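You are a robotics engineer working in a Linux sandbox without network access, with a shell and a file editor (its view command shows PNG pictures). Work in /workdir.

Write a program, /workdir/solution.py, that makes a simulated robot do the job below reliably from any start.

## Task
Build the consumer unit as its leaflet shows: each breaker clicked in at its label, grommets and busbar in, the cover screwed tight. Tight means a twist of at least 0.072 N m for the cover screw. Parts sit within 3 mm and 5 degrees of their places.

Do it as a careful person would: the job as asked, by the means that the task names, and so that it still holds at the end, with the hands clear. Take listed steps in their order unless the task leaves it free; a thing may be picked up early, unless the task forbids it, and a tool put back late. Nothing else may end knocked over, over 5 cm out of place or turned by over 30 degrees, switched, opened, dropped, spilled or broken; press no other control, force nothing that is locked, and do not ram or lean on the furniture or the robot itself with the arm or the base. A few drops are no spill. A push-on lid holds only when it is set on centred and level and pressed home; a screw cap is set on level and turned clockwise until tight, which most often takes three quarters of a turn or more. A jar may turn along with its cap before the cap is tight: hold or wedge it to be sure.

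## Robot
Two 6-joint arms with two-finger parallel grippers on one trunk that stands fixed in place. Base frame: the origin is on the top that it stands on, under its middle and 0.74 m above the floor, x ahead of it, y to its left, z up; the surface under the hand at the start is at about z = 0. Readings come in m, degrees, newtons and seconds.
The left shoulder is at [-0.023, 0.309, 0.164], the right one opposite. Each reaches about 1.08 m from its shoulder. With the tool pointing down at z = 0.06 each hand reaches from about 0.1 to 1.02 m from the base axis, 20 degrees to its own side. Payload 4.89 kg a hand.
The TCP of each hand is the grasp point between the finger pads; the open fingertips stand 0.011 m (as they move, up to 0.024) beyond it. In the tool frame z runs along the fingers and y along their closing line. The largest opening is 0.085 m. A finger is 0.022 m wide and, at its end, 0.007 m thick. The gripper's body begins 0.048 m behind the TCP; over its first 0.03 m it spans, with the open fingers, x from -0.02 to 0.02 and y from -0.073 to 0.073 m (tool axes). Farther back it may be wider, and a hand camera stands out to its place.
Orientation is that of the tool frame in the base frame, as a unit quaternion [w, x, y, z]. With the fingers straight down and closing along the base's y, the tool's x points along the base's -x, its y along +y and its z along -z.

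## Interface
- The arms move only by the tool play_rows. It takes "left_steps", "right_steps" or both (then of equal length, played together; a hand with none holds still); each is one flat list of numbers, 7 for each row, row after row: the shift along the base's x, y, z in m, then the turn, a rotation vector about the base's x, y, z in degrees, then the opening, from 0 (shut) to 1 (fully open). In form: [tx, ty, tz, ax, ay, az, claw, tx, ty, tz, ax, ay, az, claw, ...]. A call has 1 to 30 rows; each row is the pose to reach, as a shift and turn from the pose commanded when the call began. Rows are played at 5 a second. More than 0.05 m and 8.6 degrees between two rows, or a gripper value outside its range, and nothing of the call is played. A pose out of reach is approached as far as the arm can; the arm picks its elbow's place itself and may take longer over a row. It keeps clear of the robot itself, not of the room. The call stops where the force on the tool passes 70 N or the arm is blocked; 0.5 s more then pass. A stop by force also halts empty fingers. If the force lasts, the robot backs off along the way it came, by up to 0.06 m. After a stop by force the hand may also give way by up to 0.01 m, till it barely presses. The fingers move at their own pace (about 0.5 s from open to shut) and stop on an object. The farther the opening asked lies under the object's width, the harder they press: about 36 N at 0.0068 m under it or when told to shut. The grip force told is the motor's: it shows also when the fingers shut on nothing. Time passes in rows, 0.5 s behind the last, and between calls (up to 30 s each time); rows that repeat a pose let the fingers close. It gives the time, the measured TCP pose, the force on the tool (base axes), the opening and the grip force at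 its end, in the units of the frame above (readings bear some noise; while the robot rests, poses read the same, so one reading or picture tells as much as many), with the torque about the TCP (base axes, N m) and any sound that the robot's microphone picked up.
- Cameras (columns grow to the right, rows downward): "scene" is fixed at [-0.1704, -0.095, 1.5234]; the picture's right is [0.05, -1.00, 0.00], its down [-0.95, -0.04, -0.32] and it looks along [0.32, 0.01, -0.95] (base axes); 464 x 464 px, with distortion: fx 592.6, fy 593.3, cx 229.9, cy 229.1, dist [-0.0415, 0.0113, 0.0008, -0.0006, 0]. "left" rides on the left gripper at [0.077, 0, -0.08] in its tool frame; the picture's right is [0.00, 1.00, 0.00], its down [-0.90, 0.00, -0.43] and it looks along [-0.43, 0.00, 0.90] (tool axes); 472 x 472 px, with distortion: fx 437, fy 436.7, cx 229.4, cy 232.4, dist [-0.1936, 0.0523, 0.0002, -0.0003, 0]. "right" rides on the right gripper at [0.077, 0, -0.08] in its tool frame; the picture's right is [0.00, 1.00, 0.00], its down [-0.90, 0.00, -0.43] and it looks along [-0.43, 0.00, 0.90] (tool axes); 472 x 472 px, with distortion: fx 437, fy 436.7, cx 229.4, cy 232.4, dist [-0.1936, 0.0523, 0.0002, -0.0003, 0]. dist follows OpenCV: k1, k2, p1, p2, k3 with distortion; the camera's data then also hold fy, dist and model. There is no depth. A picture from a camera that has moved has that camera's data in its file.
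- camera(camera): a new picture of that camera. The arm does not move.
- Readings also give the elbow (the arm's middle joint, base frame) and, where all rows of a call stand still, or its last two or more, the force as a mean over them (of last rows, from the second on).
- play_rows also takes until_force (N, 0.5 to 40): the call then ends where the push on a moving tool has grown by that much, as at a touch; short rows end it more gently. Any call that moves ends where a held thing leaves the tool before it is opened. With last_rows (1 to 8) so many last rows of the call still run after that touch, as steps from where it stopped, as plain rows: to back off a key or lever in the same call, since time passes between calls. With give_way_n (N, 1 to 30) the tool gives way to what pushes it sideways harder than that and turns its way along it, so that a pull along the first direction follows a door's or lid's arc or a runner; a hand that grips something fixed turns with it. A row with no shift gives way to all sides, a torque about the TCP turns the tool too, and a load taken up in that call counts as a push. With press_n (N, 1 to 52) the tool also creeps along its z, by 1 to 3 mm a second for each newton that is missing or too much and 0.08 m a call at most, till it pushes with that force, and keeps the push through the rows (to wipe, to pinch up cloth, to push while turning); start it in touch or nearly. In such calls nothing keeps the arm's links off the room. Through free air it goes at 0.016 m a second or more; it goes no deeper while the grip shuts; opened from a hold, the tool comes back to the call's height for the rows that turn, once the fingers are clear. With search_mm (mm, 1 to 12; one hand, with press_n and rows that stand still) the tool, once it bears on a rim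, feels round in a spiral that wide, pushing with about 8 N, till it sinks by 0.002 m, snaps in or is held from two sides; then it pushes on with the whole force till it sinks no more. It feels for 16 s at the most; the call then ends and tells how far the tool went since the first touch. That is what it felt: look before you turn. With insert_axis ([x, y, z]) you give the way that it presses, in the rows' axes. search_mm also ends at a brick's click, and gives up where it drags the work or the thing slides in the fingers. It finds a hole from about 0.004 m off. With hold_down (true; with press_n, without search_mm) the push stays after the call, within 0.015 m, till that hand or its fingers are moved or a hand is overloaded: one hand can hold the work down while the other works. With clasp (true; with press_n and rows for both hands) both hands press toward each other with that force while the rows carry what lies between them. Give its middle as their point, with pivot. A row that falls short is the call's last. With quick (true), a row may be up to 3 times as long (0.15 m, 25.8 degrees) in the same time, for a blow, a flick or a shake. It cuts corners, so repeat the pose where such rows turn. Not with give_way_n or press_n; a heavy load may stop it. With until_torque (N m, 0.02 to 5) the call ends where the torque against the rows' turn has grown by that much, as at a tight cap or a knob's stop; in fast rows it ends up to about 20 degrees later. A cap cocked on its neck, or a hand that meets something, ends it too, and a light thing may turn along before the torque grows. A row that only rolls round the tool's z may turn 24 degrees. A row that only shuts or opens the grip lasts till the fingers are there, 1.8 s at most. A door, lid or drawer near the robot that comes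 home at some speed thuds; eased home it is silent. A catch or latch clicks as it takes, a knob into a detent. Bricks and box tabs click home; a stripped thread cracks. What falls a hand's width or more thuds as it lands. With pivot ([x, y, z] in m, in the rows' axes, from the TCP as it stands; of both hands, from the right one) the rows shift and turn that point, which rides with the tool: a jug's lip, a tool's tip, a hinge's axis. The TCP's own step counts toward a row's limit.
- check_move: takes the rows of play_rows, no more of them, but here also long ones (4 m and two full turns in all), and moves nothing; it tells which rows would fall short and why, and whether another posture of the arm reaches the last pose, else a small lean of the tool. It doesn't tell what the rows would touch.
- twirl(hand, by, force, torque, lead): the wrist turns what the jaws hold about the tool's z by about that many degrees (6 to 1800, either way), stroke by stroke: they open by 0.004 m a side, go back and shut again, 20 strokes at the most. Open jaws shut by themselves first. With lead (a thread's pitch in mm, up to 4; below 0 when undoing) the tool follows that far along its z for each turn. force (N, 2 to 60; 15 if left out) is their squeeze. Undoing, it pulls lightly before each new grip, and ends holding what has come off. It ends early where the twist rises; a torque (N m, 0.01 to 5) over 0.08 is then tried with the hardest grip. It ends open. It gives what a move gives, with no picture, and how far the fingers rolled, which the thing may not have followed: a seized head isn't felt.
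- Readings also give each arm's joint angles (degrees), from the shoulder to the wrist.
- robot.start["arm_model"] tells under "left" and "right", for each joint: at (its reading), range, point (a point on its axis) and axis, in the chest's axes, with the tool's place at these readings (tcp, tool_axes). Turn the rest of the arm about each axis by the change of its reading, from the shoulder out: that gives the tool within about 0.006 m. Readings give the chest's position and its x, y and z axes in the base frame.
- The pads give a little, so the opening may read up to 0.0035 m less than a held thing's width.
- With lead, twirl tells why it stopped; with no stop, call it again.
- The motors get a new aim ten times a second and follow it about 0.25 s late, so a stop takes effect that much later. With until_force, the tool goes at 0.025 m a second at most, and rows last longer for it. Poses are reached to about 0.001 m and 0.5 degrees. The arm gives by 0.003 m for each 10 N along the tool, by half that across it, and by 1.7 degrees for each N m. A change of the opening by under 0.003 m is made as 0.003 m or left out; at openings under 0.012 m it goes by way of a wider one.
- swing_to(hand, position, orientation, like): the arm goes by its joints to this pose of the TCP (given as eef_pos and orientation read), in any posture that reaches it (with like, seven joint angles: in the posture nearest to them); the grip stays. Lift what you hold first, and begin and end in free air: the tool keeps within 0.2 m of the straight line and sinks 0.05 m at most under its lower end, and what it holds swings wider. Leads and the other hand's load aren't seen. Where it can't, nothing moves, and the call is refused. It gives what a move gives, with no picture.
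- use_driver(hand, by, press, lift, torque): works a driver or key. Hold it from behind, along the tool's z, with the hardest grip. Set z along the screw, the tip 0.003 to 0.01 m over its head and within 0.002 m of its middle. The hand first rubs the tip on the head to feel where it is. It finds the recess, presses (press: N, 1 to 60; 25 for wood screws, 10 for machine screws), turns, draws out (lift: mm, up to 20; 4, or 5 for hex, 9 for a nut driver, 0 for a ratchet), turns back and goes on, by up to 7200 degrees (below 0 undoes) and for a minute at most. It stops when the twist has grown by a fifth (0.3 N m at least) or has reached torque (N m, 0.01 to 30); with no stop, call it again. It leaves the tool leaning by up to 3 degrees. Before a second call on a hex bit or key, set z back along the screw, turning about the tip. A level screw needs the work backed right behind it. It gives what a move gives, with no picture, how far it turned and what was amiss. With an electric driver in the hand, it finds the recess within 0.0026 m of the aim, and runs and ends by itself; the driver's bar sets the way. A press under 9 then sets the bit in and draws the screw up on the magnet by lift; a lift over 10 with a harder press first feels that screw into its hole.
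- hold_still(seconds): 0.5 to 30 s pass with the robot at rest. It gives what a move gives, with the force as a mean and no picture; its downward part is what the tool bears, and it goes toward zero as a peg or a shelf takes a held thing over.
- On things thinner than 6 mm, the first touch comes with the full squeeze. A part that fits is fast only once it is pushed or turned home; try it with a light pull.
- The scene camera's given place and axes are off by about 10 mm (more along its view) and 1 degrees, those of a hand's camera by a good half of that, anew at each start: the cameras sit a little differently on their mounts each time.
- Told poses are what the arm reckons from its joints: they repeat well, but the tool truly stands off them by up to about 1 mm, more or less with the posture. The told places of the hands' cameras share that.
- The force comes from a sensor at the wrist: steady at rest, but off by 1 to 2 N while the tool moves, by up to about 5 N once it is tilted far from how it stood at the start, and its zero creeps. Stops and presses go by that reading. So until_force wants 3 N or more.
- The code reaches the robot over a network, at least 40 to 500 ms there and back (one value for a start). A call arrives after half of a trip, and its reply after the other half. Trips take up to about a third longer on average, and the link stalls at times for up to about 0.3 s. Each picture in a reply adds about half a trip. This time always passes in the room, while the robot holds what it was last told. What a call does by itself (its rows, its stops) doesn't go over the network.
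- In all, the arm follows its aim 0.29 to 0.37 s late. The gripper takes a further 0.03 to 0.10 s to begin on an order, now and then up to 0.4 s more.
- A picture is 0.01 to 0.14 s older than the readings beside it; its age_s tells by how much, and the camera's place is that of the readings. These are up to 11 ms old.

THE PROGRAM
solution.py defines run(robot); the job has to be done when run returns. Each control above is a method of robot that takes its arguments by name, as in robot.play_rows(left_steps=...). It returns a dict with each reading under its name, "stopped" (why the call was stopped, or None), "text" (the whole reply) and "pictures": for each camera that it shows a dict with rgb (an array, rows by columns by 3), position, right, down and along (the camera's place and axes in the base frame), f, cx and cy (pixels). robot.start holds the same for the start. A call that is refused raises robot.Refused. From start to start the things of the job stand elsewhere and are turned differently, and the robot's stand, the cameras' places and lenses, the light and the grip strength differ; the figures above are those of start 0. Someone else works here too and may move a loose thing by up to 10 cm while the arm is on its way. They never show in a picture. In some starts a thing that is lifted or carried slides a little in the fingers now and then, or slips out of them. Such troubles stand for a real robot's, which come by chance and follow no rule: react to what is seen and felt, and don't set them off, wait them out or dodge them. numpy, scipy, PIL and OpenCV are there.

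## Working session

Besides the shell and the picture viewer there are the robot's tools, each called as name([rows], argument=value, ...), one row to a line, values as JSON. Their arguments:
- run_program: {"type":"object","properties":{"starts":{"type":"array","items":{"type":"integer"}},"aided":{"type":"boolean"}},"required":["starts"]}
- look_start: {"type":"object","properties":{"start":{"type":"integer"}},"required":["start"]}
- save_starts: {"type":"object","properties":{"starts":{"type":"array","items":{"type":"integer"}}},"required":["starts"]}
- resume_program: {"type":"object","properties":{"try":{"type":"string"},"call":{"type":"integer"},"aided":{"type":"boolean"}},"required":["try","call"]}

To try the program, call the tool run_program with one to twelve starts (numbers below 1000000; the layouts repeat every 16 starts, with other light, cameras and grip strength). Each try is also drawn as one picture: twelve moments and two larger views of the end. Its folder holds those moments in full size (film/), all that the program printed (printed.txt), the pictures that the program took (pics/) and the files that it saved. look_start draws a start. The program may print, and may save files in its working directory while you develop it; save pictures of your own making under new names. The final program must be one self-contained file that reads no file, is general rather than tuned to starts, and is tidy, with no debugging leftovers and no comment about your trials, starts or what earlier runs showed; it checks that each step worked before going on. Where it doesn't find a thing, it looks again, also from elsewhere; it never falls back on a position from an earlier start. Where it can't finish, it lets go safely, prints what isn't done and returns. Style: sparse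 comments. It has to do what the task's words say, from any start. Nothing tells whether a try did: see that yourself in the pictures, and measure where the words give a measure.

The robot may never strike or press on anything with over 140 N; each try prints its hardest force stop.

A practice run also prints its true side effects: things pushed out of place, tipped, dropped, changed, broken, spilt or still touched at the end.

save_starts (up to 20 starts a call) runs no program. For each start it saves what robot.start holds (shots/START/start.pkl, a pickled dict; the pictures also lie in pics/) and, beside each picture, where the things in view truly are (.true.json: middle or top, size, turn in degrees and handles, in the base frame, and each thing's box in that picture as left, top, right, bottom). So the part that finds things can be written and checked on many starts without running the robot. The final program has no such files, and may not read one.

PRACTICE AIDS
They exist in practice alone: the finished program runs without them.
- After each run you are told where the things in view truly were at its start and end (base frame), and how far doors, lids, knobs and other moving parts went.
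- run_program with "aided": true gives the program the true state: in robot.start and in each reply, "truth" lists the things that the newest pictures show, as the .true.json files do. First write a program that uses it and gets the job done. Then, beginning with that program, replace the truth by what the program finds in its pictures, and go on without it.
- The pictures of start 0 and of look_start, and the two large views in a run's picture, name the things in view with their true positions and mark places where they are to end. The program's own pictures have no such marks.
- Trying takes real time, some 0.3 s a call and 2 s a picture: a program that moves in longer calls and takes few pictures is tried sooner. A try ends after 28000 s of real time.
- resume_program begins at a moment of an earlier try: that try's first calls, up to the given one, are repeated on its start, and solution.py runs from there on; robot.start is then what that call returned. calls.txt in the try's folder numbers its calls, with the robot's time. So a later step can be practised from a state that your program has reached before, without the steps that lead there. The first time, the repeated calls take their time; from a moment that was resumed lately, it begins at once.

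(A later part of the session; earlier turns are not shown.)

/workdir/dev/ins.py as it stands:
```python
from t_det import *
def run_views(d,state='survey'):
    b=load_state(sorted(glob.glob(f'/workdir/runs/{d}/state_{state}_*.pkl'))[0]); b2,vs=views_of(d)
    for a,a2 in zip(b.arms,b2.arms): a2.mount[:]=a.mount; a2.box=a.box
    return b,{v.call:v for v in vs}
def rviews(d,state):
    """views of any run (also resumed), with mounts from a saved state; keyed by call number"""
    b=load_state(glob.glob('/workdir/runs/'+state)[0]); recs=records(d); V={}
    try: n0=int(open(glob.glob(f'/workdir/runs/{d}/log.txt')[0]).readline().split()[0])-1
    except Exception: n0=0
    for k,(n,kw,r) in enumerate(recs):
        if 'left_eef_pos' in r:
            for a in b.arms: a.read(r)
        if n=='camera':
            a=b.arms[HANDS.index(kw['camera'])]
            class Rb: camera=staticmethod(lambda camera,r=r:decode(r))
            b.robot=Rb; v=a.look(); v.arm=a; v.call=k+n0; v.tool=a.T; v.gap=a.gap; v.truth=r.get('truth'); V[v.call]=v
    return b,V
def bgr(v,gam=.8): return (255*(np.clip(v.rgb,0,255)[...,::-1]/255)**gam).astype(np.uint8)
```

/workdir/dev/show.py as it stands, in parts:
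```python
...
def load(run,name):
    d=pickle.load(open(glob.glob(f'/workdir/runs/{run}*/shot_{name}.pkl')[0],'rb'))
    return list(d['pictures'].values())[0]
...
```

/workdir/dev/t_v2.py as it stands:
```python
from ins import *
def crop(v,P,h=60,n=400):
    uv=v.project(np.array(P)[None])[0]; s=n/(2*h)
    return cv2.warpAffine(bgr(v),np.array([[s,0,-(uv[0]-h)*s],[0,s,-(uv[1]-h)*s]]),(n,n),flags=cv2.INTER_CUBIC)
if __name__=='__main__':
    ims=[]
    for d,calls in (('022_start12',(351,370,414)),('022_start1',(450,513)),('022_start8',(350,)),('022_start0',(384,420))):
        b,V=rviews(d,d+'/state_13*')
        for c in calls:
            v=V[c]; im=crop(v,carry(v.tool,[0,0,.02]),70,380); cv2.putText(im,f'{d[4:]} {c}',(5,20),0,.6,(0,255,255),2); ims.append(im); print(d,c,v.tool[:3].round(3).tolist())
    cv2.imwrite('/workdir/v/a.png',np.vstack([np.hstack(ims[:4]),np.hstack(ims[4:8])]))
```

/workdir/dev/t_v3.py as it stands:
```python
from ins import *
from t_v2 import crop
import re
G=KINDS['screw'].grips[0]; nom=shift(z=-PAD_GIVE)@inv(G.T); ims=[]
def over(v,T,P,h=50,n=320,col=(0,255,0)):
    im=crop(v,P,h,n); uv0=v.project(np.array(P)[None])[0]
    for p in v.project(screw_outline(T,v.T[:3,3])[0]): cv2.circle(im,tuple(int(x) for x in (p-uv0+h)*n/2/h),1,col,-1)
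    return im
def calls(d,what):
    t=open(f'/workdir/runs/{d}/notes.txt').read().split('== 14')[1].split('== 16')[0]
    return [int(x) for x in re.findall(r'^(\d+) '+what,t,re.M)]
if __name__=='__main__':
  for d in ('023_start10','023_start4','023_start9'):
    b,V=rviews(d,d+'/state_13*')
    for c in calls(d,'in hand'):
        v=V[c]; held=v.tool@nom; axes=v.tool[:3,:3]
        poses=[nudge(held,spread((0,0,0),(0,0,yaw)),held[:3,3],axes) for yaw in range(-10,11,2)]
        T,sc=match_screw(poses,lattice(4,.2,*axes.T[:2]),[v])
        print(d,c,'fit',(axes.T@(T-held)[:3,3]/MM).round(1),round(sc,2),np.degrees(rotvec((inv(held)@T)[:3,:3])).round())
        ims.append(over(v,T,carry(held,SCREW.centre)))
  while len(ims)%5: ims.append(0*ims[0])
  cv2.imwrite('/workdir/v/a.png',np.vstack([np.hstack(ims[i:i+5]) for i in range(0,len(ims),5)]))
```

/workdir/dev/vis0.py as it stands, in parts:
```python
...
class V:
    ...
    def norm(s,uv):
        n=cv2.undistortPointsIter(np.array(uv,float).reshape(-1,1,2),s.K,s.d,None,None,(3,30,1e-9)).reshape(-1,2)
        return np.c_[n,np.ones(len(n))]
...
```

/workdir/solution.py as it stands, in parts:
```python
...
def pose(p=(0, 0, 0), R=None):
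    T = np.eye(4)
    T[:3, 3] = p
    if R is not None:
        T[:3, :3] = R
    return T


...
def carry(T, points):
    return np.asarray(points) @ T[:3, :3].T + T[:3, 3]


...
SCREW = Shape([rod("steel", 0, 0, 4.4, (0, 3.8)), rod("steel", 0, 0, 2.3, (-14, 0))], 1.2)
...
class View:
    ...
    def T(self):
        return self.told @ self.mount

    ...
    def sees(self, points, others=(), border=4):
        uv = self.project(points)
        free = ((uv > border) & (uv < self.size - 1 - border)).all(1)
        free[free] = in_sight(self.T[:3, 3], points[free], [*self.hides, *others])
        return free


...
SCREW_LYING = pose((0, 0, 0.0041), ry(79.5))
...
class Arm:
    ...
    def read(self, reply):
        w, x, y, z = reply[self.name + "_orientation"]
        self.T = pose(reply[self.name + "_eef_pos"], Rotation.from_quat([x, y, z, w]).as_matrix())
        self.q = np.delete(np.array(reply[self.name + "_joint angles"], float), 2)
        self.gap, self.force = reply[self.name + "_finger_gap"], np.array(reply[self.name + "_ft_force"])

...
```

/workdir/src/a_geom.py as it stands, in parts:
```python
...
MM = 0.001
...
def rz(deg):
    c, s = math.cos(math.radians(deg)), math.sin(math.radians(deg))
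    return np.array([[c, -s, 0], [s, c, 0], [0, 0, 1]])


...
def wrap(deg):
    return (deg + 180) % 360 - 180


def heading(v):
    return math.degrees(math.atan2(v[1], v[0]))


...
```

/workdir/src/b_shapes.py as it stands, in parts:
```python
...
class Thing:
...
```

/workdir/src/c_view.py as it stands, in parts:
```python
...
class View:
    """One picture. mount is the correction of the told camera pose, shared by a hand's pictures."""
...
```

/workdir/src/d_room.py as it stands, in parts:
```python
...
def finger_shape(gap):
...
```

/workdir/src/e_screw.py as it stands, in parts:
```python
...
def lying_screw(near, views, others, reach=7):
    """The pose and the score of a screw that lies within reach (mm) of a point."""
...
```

View /workdir/v/a.png

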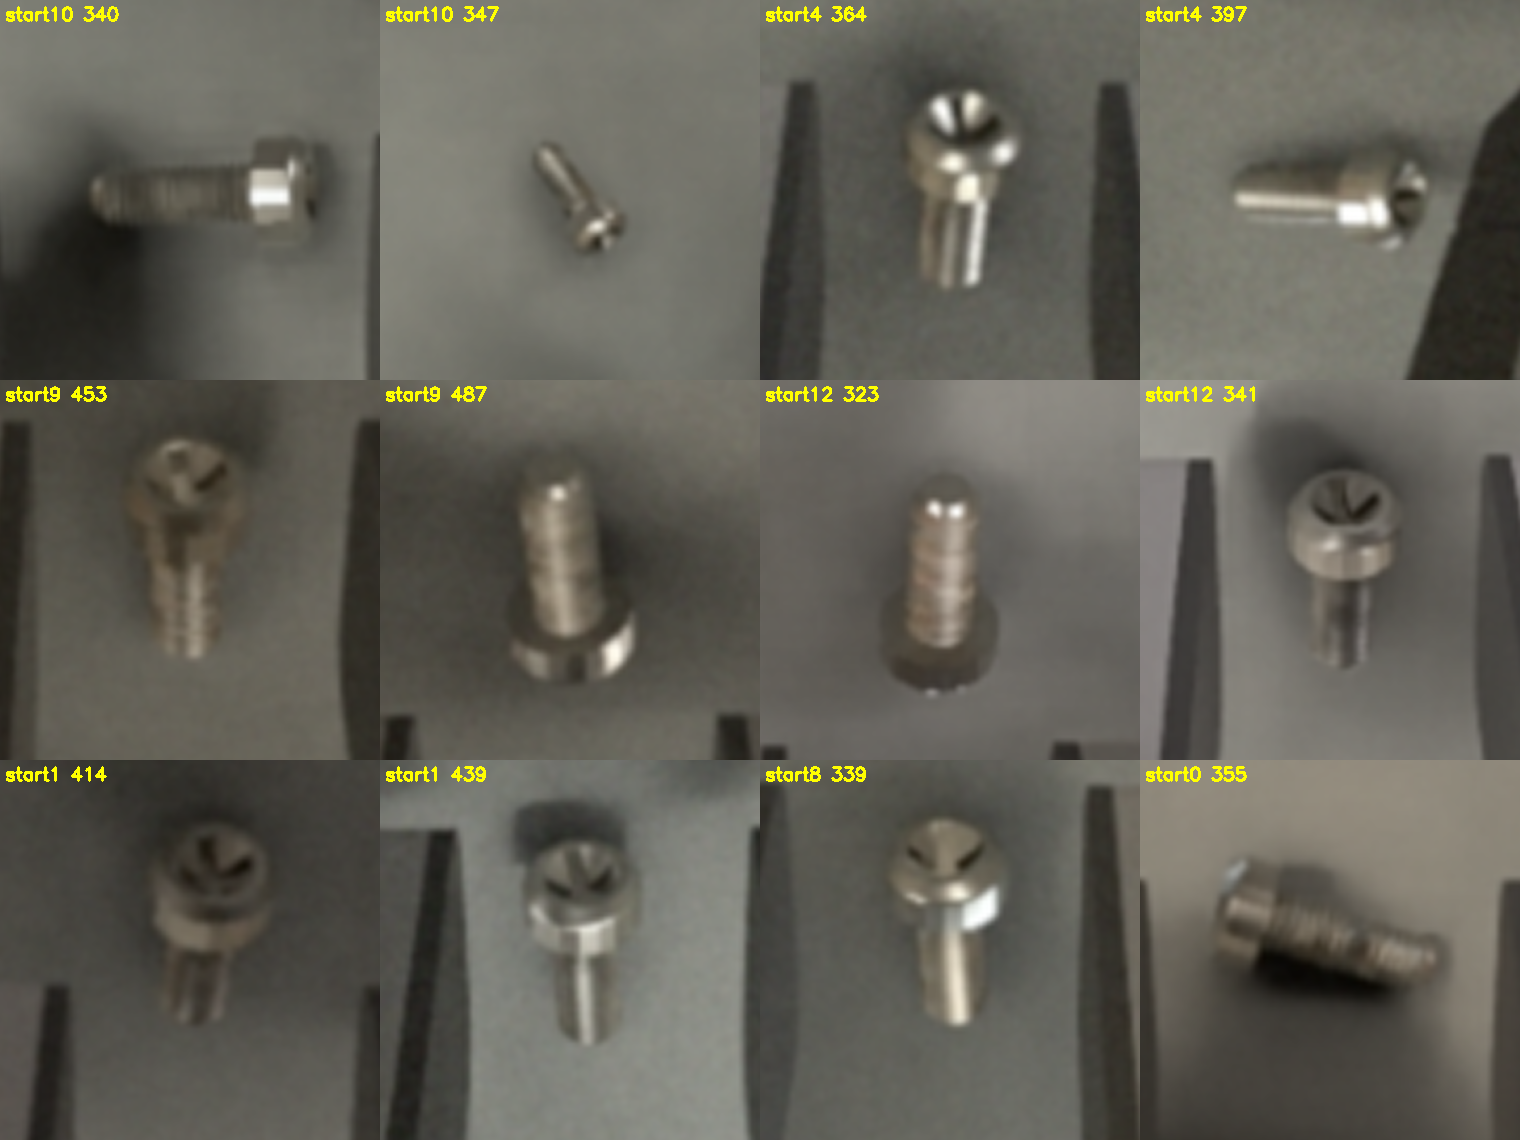

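```bash
cd /workdir/dev; export OMP_NUM_THREADS=1 OPENBLAS_NUM_THREADS=1; ls ../runs | tr '\n' ' '; cat > t_sdata.py <<'EOF'
from t_v3 import *
out=[]
rest=pose(-carry(SCREW_LYING,SCREW.centre)*[1,1,0])@SCREW_LYING
for d in sorted(os.listdir('/workdir/runs')):
    if not d[:3].isdigit() or int(d[:3])<15 or not os.path.exists(f'/workdir/runs/{d}/rec.pkl'): continue
    src=open(f'/workdir/runs/{d}/solution.py').read()
    m=re.findall(r"'(\d+_start\d+/state_[^']*)'",src)
    st=d+'/state_00*' if glob.glob(f'/workdir/runs/{d}/state_00*') else (m[-1] if m else None)
    if not st: print(d,'no state'); continue
    try: b,V=rviews(d,st)
    except Exception as e: print(d,e); continue
    n=0
    for c,v in V.items():
        for t in v.truth or []:
            if t['name']=='cover screw' and t['centre'][2]<.006 and abs(t['tilt']-80)<3:
                P=np.array(t['centre']); dist=np.linalg.norm(v.T[:3,3]-P)
                if dist<.26 and v.sees(P[None],b.things if False else (),25)[0]:
                    out.append((d,c,v,t,dist)); n+=1
    print(d,n,end='; ')
class Pk(pickle.Pickler): pass
for o in out: o[2].arm=None; o[2].hides=[(h.name,h.shape.lo,h.shape.hi,h.T) for h in o[2].hides[:1]]; o[2].rgb=o[2].rgb.astype(np.float16)
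pickle.dump([(d,c,v.__dict__,t,dist) for d,c,v,t,dist in out],open('sdata.pkl','wb')); print(len(out))
EOF
python3 t_sdata.py
```

```text
002_start5 003_start0 004_start0 005_start0 006_start2 007_start0 007_start14 007_start2 007_start9 008_start1 008_start10 008_start11 008_start12 008_start13 008_start15 008_start3 008_start4 008_start5 008_start6 008_start7 008_start8 009_start12 009_start2 010_start0 010_start12 010_start2 011_start10 012_start16 012_start20 012_start22 012_start24 012_start26 012_start29 013_start12 014_start12 015_start12 016_start12 017_start12 018_start12 019_start12 020_start12 021_start12 022_start0 022_start1 022_start12 022_start8 023_start10 023_start2 023_start3 023_start4 023_start5 023_start6 023_start7 023_start9 015_start12 0; 016_start12 0; 017_start12 0; 018_start12 0; 019_start12 0; 020_start12 0; 021_start12 0; 022_start0 27; 022_start1 12; 022_start12 17; 022_start8 8; 023_start10 16; 023_start2 6; 023_start3 2; 023_start4 19; 023_start5 1; 023_start6 0; 023_start7 2; 023_start9 10; Traceback (most recent call last):
  File "/workdir/dev/t_sdata.py", line 21, in <module>
    for o in out: o[2].arm=None; o[2].hides=[(h.name,h.shape.lo,h.shape.hi,h.T) for h in o[2].hides[:1]]; o[2].rgb=o[2].rgb.astype(np.float16)
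                                              ^^^^^^
AttributeError: 'tuple' object has no attribute 'name'
```

```bash
cd /workdir/dev; export OMP_NUM_THREADS=1 OPENBLAS_NUM_THREADS=1; python3 - <<'EOF'
s=open('t_sdata.py').read()
s=s[:s.index('class Pk')]+'''
pickle.dump([(d,c,dict(v.__dict__,arm=None,hides=[],truth=None,rgb=v.rgb.astype(np.float16)),t,dist) for d,c,v,t,dist in out],open('sdata.pkl','wb')); print(len(out))
'''
s=s.replace("int(d[:3])<15","int(d[:3])<22")
open('t_sdata.py','w').write(s)
EOF
python3 t_sdata.py; cat > t_sev.py <<'EOF'
from ins import *
rest=pose(-carry(SCREW_LYING,SCREW.centre)*[1,1,0])@SCREW_LYING
def data():
    out=[]
    for d,c,vd,t,dist in pickle.load(open('/workdir/dev/sdata.pkl','rb')):
        v=View.__new__(View); v.__dict__.update(vd); v.rgb=v.rgb.astype(np.float32); v.hides=[Thing('f',finger_shape(v.gap),v.tool)]
        P=np.array(t['centre'])
        if v.sees(P+np.array([[0,0,0],[.006,0,0],[-.006,0,0],[0,.006,0],[0,-.006,0]])).all(): out.append((d,c,v,t,dist))
    return out
if __name__=='__main__':
  for d,c,v,t,dist in data():
    P=np.array(t['centre']); T,sc=lying_screw(P+[.001,-.001,0],[v],[],5)
    e=(carry(T,SCREW.centre)-P)/MM; a=rz(heading(T[:3,2]))
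    print(d,c,'d',round(dist,3),'gap',round(v.gap,3),'sc',round(sc,2),'err',(e@a).round(1)[:2],'yaw',round(wrap(heading(T[:3,2])-t['yaw'])),t['yaw'])
EOF
python3 t_sev.py
```

```text
022_start0 27; 022_start1 12; 022_start12 17; 022_start8 8; 023_start10 16; 023_start2 6; 023_start3 2; 023_start4 19; 023_start5 1; 023_start6 0; 023_start7 2; 023_start9 10; 120
022_start0 52 d 0.228 gap 0.025 sc 0.85 err [-0.9 -0.5] yaw 123 109.0
022_start0 348 d 0.224 gap 0.085 sc 0.76 err [-0.4  1.8] yaw -124 -19.0
022_start0 355 d 0.151 gap 0.024 sc 0.77 err [ 0.4 -0.7] yaw -118 -19.0
022_start0 370 d 0.228 gap 0.019 sc 0.87 err [-0.7  2.8] yaw -120 119.0
022_start0 373 d 0.151 gap 0.019 sc 0.8 err [-1.8  0.5] yaw -124 119.0
022_start0 402 d 0.227 gap 0.085 sc 0.78 err [0.3 4.9] yaw -70 109.0
022_start0 404 d 0.226 gap 0.085 sc 0.82 err [-0.6 -0.6] yaw 128 109.0
022_start0 407 d 0.223 gap 0.019 sc 0.82 err [-0.9  1.8] yaw 124 109.0
022_start0 410 d 0.147 gap 0.019 sc 0.82 err [0.  1.3] yaw 124 109.0
022_start0 430 d 0.229 gap 0.019 sc 0.86 err [ 0.1 -1.3] yaw 124 116.0
022_start0 433 d 0.152 gap 0.019 sc 0.95 err [-0.6 -1.7] yaw 124 116.0
022_start0 448 d 0.23 gap 0.019 sc 0.84 err [ 4.2 -1.1] yaw 118 21.0
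022_start0 451 d 0.155 gap 0.019 sc 0.78 err [ 3.4 -0.8] yaw 130 21.0
022_start0 466 d 0.231 gap 0.019 sc 0.84 err [ 1.4 -0. ] yaw 124 23.0
022_start0 469 d 0.153 gap 0.019 sc 0.78 err [ 0.5 -0.6] yaw 130 23.0
022_start0 481 d 0.23 gap 0.019 sc 0.78 err [ 3.3 -1.5] yaw 120 29.0
022_start0 484 d 0.155 gap 0.019 sc 0.83 err [0.8 0.2] yaw 124 29.0
022_start0 497 d 0.23 gap 0.019 sc 0.84 err [ 3.1 -1.2] yaw 118 26.0
022_start0 500 d 0.154 gap 0.019 sc 0.77 err [0.9 0.5] yaw 124 26.0
022_start0 515 d 0.23 gap 0.019 sc 0.81 err [ 3.3 -1.6] yaw 118 27.0
022_start0 518 d 0.155 gap 0.019 sc 0.78 err [0.8 0.2] yaw 125 27.0
022_start0 530 d 0.23 gap 0.019 sc 0.84 err [ 3.1 -2.2] yaw 119 25.0
022_start0 533 d 0.155 gap 0.019 sc 0.78 err [0.8 0.2] yaw 124 25.0
022_start0 545 d 0.231 gap 0.019 sc 0.84 err [ 3.4 -2. ] yaw 117 27.0
022_start0 548 d 0.155 gap 0.019 sc 0.8 err [ 0.5 -0.2] yaw 124 27.0
022_start0 563 d 0.23 gap 0.019 sc 0.77 err [1.3 0.6] yaw 126 29.0
022_start0 566 d 0.154 gap 0.019 sc 0.79 err [0.7 0.4] yaw 123 29.0
022_start1 57 d 0.212 gap 0.025 sc 0.71 err [-2.4  1.6] yaw 115 82.0
022_start1 90 d 0.225 gap 0.025 sc 0.7 err [-1.9  0.7] yaw 130 162.0
022_start1 90 d 0.241 gap 0.025 sc 0.83 err [0.7 0.1] yaw 120 82.0
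022_start1 93 d 0.15 gap 0.025 sc 0.83 err [-2.3 -0.2] yaw 122 162.0
022_start1 406 d 0.219 gap 0.085 sc 0.86 err [-1.1  1. ] yaw 123 82.0
022_start1 408 d 0.22 gap 0.085 sc 0.86 err [ 0.4 -2.8] yaw 115 82.0
022_start1 411 d 0.219 gap 0.019 sc 0.81 err [ 0.9 -1.2] yaw 129 82.0
022_start1 414 d 0.136 gap 0.019 sc 0.72 err [ 1.  -1.2] yaw 126 82.0
022_start1 431 d 0.219 gap 0.085 sc 0.8 err [-1.2  0.2] yaw -90 157.0
022_start1 433 d 0.218 gap 0.085 sc 0.77 err [-1.3  0.2] yaw -94 157.0
022_start1 436 d 0.221 gap 0.019 sc 0.88 err [-0.3 -2. ] yaw -94 157.0
022_start1 439 d 0.145 gap 0.019 sc 0.85 err [-0.3 -1.1] yaw -96 157.0
022_start12 56 d 0.223 gap 0.025 sc 0.84 err [-0.2  0.6] yaw 126 -166.0
022_start12 59 d 0.138 gap 0.025 sc 0.83 err [-0.4  2.4] yaw 132 -166.0
022_start12 101 d 0.251 gap 0.025 sc 0.87 err [-0.6  0.5] yaw 129 -166.0
022_start12 314 d 0.223 gap 0.085 sc 0.77 err [0.  1.2] yaw 122 50.0
022_start12 316 d 0.223 gap 0.085 sc 0.77 err [-0.6 -0.4] yaw 129 50.0
022_start12 320 d 0.232 gap 0.018 sc 0.85 err [-0.3 -1.2] yaw 128 50.0
022_start12 323 d 0.136 gap 0.018 sc 0.91 err [ 0.7 -0.7] yaw 124 50.0
022_start12 338 d 0.232 gap 0.019 sc 0.85 err [-1.4 -0.4] yaw 125 83.0
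022_start12 341 d 0.153 gap 0.019 sc 0.83 err [-1.1 -0.8] yaw 125 83.0
022_start12 360 d 0.22 gap 0.019 sc 0.81 err [ 0.3 -0.6] yaw 100 38.0
022_start12 363 d 0.143 gap 0.019 sc 0.8 err [-0.6 -0.3] yaw 95 38.0
022_start12 379 d 0.219 gap 0.085 sc 0.73 err [0.2 0.8] yaw 132 -166.0
022_start12 381 d 0.219 gap 0.085 sc 0.78 err [-0.6  1. ] yaw 124 -166.0
022_start12 383 d 0.222 gap 0.019 sc 0.81 err [ 0.1 -0.1] yaw 124 -166.0
022_start12 386 d 0.144 gap 0.019 sc 0.78 err [0.1 0.1] yaw 123 -166.0
022_start12 401 d 0.231 gap 0.019 sc 0.88 err [-2.3 -0.3] yaw 126 117.0
022_start12 404 d 0.153 gap 0.019 sc 0.93 err [-1.9 -0.6] yaw 124 117.0
022_start8 330 d 0.224 gap 0.085 sc 0.83 err [-0.8  0.8] yaw -172 148.0
022_start8 330 d 0.206 gap 0.085 sc 0.9 err [-0.8 -1.4] yaw -180 69.0
022_start8 332 d 0.223 gap 0.085 sc 0.79 err [-1.3  2.5] yaw -172 148.0
022_start8 332 d 0.197 gap 0.085 sc 0.72 err [-0.7 -1.2] yaw 176 69.0
022_start8 336 d 0.218 gap 0.019 sc 0.83 err [ 0.7 -0.3] yaw -180 148.0
022_start8 336 d 0.202 gap 0.019 sc 0.77 err [-1.2 -0.3] yaw -174 69.0
022_start8 339 d 0.142 gap 0.019 sc 0.81 err [ 0.6 -0.1] yaw 178 148.0
022_start8 339 d 0.116 gap 0.019 sc 0.74 err [-0.3 -0.3] yaw -180 69.0
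023_start10 332 d 0.225 gap 0.085 sc 0.86 err [0.2 0.9] yaw -120 160.0
023_start10 334 d 0.227 gap 0.085 sc 0.85 err [0.2 0.6] yaw -123 160.0
023_start10 334 d 0.224 gap 0.085 sc 0.82 err [-2.   1.1] yaw -178 148.0
023_start10 340 d 0.155 gap 0.027 sc 0.8 err [-0.7  0.4] yaw 64 160.0
023_start10 350 d 0.155 gap 0.027 sc 0.86 err [ 0.6 -0.5] yaw -124 160.0
023_start10 368 d 0.226 gap 0.085 sc 0.84 err [-0.1  1.2] yaw -125 151.0
023_start10 370 d 0.226 gap 0.085 sc 0.81 err [-0.1  1.3] yaw -118 151.0
023_start10 370 d 0.225 gap 0.085 sc 0.81 err [-1.9  1.8] yaw 178 148.0
023_start10 376 d 0.155 gap 0.027 sc 0.89 err [ 0.4 -0.2] yaw -124 151.0
023_start10 394 d 0.233 gap 0.085 sc 0.82 err [-0.2 -0.1] yaw 178 148.0
023_start10 397 d 0.238 gap 0.085 sc 0.78 err [-0.1 -0.4] yaw -86 99.0
023_start10 397 d 0.226 gap 0.085 sc 0.86 err [-1.2 -0.3] yaw -178 148.0
023_start10 401 d 0.243 gap 0.018 sc 0.84 err [0.2 1.1] yaw -168 148.0
023_start10 404 d 0.151 gap 0.018 sc 0.86 err [ 0.  -1.2] yaw -180 148.0
023_start10 420 d 0.233 gap 0.019 sc 0.92 err [-0.4 -0.2] yaw -124 -144.0
023_start10 423 d 0.159 gap 0.019 sc 0.96 err [-0.8  0. ] yaw -124 -144.0
023_start2 56 d 0.23 gap 0.025 sc 0.81 err [-2.1 -1. ] yaw -178 -137.0
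023_start2 56 d 0.235 gap 0.025 sc 0.76 err [-0.2  1. ] yaw -124 -68.0
023_start2 74 d 0.215 gap 0.026 sc 0.82 err [2.1 0.7] yaw -124 -68.0
023_start2 77 d 0.135 gap 0.025 sc 0.66 err [ 1.5 -1.7] yaw -137 -68.0
023_start2 90 d 0.224 gap 0.025 sc 0.86 err [ 1.7 -3.4] yaw -132 -68.0
023_start2 93 d 0.148 gap 0.025 sc 0.83 err [1.6 0.4] yaw -126 -68.0
023_start3 74 d 0.219 gap 0.025 sc 0.82 err [-1.1  1.7] yaw -122 -128.0
023_start3 77 d 0.127 gap 0.025 sc 0.68 err [-1.1  1.8] yaw -125 -128.0
023_start4 98 d 0.232 gap 0.025 sc 0.84 err [-1.   1.1] yaw -176 67.0
023_start4 98 d 0.232 gap 0.025 sc 0.75 err [-0.7 -0.1] yaw 116 109.0
023_start4 356 d 0.227 gap 0.085 sc 0.72 err [1.6 3.6] yaw -61 109.0
023_start4 358 d 0.225 gap 0.085 sc 0.78 err [-1.1  0.1] yaw 123 109.0
023_start4 361 d 0.226 gap 0.019 sc 0.85 err [-0.8 -0.5] yaw 128 109.0
023_start4 364 d 0.149 gap 0.019 sc 0.9 err [-1.1 -0.6] yaw 123 109.0
023_start4 389 d 0.221 gap 0.085 sc 0.79 err [-0.4  0.5] yaw 180 67.0
023_start4 392 d 0.223 gap 0.085 sc 0.86 err [-0.7 -0.4] yaw -176 67.0
023_start4 394 d 0.219 gap 0.027 sc 0.72 err [-0.9 -1.3] yaw -174 67.0
023_start4 406 d 0.23 gap 0.085 sc 0.86 err [-0.9 -0.7] yaw -76 -19.0
023_start4 408 d 0.229 gap 0.085 sc 0.8 err [-1.  0.] yaw -80 -19.0
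023_start4 412 d 0.234 gap 0.027 sc 0.77 err [-1.7 -0.7] yaw -86 -19.0
023_start4 415 d 0.137 gap 0.027 sc 0.77 err [-1.8 -0.3] yaw -79 -19.0
023_start4 429 d 0.229 gap 0.019 sc 0.77 err [1.2 3.4] yaw -78 78.0
023_start4 432 d 0.151 gap 0.019 sc 0.65 err [1.4 3. ] yaw -78 78.0
023_start4 450 d 0.23 gap 0.019 sc 0.79 err [-0.3  1. ] yaw 96 -134.0
023_start4 454 d 0.227 gap 0.019 sc 0.79 err [0.1 3. ] yaw 99 -134.0
023_start4 457 d 0.149 gap 0.019 sc 0.82 err [-0.4  0.4] yaw 91 -134.0
023_start5 71 d 0.249 gap 0.025 sc 0.89 err [-1.2 -0.3] yaw 128 110.0
023_start7 55 d 0.208 gap 0.025 sc 0.82 err [-1.   0.7] yaw -124 -143.0
023_start7 58 d 0.119 gap 0.025 sc 0.86 err [-1.2  0.9] yaw -124 -143.0
023_start9 445 d 0.217 gap 0.085 sc 0.82 err [ 0.9 -0.5] yaw 122 -132.0
023_start9 447 d 0.218 gap 0.085 sc 0.78 err [ 1.  -1.1] yaw 122 -132.0
023_start9 450 d 0.209 gap 0.019 sc 0.75 err [0.6 0.3] yaw 122 -132.0
023_start9 453 d 0.133 gap 0.019 sc 0.7 err [0.7 0.4] yaw 120 -132.0
023_start9 478 d 0.207 gap 0.085 sc 0.94 err [-0.8 -0.1] yaw -124 -107.0
023_start9 480 d 0.206 gap 0.085 sc 0.79 err [-0.8 -0.9] yaw -122 -107.0
023_start9 484 d 0.223 gap 0.019 sc 0.85 err [-1.6  0.1] yaw -128 -107.0
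023_start9 487 d 0.128 gap 0.019 sc 0.83 err [-1.4 -0.4] yaw -124 -107.0
023_start9 500 d 0.22 gap 0.019 sc 0.82 err [-1.   0.8] yaw -124 -91.0
023_start9 503 d 0.143 gap 0.019 sc 0.82 err [-1.4  0.3] yaw -122 -91.0
```

```bash
cd /workdir; for d in 022_start12 023_start4 023_start9 023_start10; do echo "#### $d"; awk '/== 14/,/== 16/' runs/$d/notes.txt | grep -E "in hand|probe|toward|seated|TROUBLE|gap|down|box" | cut -c1-110; done
```

```text
#### 022_start12
327 down [0.29, -0.31, -1.06] 0.2
328 gap 0.0087 0.0089
347 down [0.29, 0.27, -1.16] 0.26
348 gap 0.0087 0.0089
351 in hand 0.74 [-2.02, -1.04, -0.42] [-0.0, -12.0, -6.0]
351 TROUBLE the screw has slid in the fingers
366 down [0.08, 0.04, -0.76] 0.26
367 gap 0.0092 0.0089
370 in hand 0.78 [-1.52, -0.11, -0.14] [0.0, -4.0, -4.0]
370 box 0.83 1.0 [0.01, -0.0, -0.0]
374 probe [0.0, 0.0] [0.1, 0.7, -10.1]
377 box 0.76 70.0 [-0.44, 0.28, 0.45]
377 seated 0.55 50 [0.0, 0.4, -1.17] 0.0
391 down [-0.04, -0.58, -0.76] 0.41
392 gap 0.0087 0.0089
410 down [-0.09, 0.1, -0.96] 0.42
411 gap 0.0087 0.0089
414 in hand 0.77 [-1.5, 0.25, -0.0] [-0.0, -0.0, -0.0]
414 box 0.89 1.0 [0.8, -0.0, 0.1]
419 probe [0.0, 0.0] [0.6, -0.0, -4.7]
425 probe [-0.2, 0.0] [0.5, 0.2, -4.8]
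429 probe [-0.4, 0.0] [-0.5, -1.0, -8.0]
432 box 0.73 73.0 [0.42, -0.62, 1.0]
432 seated 0.66 50 [0.02, 2.0, -1.19] 0.0
#### 023_start4
367 down [0.41, 0.18, -0.86] 0.16
368 gap 0.0088 0.0089
371 in hand 0.74 [-0.19, 0.88, 0.0] [0.0, 0.0, 0.0]
371 box 0.71 288.4 [0.66, 0.43, -0.87]
373 in hand 0.76 [-0.36, -1.36, -0.0] [-0.0, -0.0, -0.0]
373 box 0.71 323.8 [0.79, 0.4, -0.95]
379 probe [5.0, -0.0] [4.8, -0.0, -1.7]
379 toward [0.0, 0.98]
384 probe [0.0, 0.0] [-0.9, 0.2, -7.5]
387 box 0.74 392.4 [0.78, 0.31, -1.11]
387 seated 0.57 50 [-0.01, -1.6, 0.01] 0.0
397 TROUBLE the screw has moved
419 down [0.29, 0.13, -1.25] 0.0759
420 gap 0.0184 0.0175
437 down [-0.01, -0.07, -0.86] 0.4
438 gap 0.0092 0.0089
442 in hand 0.65 [4.1, 2.1, 0.0] [0.0, -0.0, -0.0]
442 TROUBLE the screw has slid in the fingers
460 down [-0.42, 0.3, -0.76] 0.0779
461 gap 0.0088 0.0089
464 in hand 0.7 [-0.4, 3.6, 0.0] [-0.0, -0.0, -0.0]
464 box 0.71 293.6 [-0.38, -0.35, -0.59]
466 in hand 0.69 [-1.0, -3.3, 0.0] [-0.0, -0.0, -0.0]
466 box 0.69 330.2 [-0.02, -0.27, -0.41]
470 probe [-5.0, 0.0] [-4.6, -0.4, -2.3]
470 toward [-0.0, -0.98]
476 probe [0.0, 0.0] [-0.6, -0.4, -9.4]
479 box 0.7 389.6 [-0.27, -0.46, -0.5]
479 seated 0.62 50 [-0.0, -0.4, -0.8] 0.0
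#### 023_start9
456 down [-0.11, 0.31, -0.86] 0.19
457 gap 0.0087 0.0089
461 in hand 0.68 [-1.93, 2.64, 0.0] [0.0, -0.0, -0.0]
461 box 0.79 272.4 [-0.41, -1.01, -0.38]
463 in hand 0.63 [1.53, -1.68, 0.0] [0.0, -0.0, -0.0]
463 box 0.76 287.8 [-0.3, -0.94, -0.31]
469 probe [4.8, 1.3] [5.3, 0.8, -0.7]
469 toward [-0.26, 0.95]
473 probe [0.0, 0.0] [1.0, 0.7, -8.6]
476 box 0.75 335.4 [0.01, -1.48, -0.51]
476 seated 0.54 50 [0.0, -0.8, 0.8] 0.0
490 down [0.12, 0.05, -1.26] 0.0805
491 gap 0.0087 0.0089
506 down [-0.02, -0.1, -1.16] 0.27
507 gap 0.0087 0.0089
510 in hand 0.79 [0.01, -1.88, -0.0] [-0.0, -0.0, 0.0]
510 box 0.74 278.4 [0.29, 1.14, 0.55]
512 in hand 0.73 [0.28, -0.44, 0.0] [0.0, 0.0, -0.0]
512 box 0.71 314.0 [0.26, 1.24, 0.7]
516 probe [-5.0, 0.0] [-4.8, 0.1, -0.9]
516 toward [0.0, -0.98]
519 probe [0.0, 0.0] [-0.1, -0.2, -3.0]
523 probe [0.2, 0.4] [0.04, 0.3, -2.6]
529 probe [0.6, -0.2] [1.44, -0.2, 0.0]
535 probe [-0.8, 0.2] [-0.46, 0.5, 0.2]
538 probe [-0.2, -1.0] [-0.26, -0.8, 0.1]
544 probe [0.6, 1.0] [1.3, 1.1, -8.8]
547 box 0.73 381.6 [0.33, 1.3, 0.48]
547 seated 0.64 50 [0.0, -0.8, -0.01] 0.0
#### 023_start10
356 down [0.36, -0.07, -1.17] 0.1
357 gap 0.0041 0.0175
358 TROUBLE the fingers missed the screw
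382 down [0.79, -0.16, -1.17] 0.0975
383 gap 0.0 0.0175
384 TROUBLE the fingers missed the screw
410 down [-0.19, -0.32, -1.26] 0.45
411 gap 0.0088 0.0089
429 down [0.07, -0.02, -1.26] 0.28
430 gap 0.0088 0.0089
434 in hand 0.71 [-0.2, -3.2, -0.0] [0.0, 0.0, 0.0]
434 box 0.79 321.4 [1.33, -0.95, -0.66]
436 in hand 0.73 [1.3, 3.4, 0.0] [0.0, -0.0, -0.0]
436 box 0.77 358.4 [1.43, -1.08, -0.3]
442 probe [-5.0, 0.0] [-4.4, 0.1, 1.0]
442 toward [-0.01, -0.98]
446 probe [0.0, 0.0] [0.1, -0.3, -3.3]
449 probe [0.0, 0.4] [-0.3, 0.9, -9.3]
452 box 0.77 393.4 [1.62, -1.3, -0.33]
452 seated 0.7 50 [-0.03, -2.0, 1.61] 0.0
471 TROUBLE the screw has moved
```

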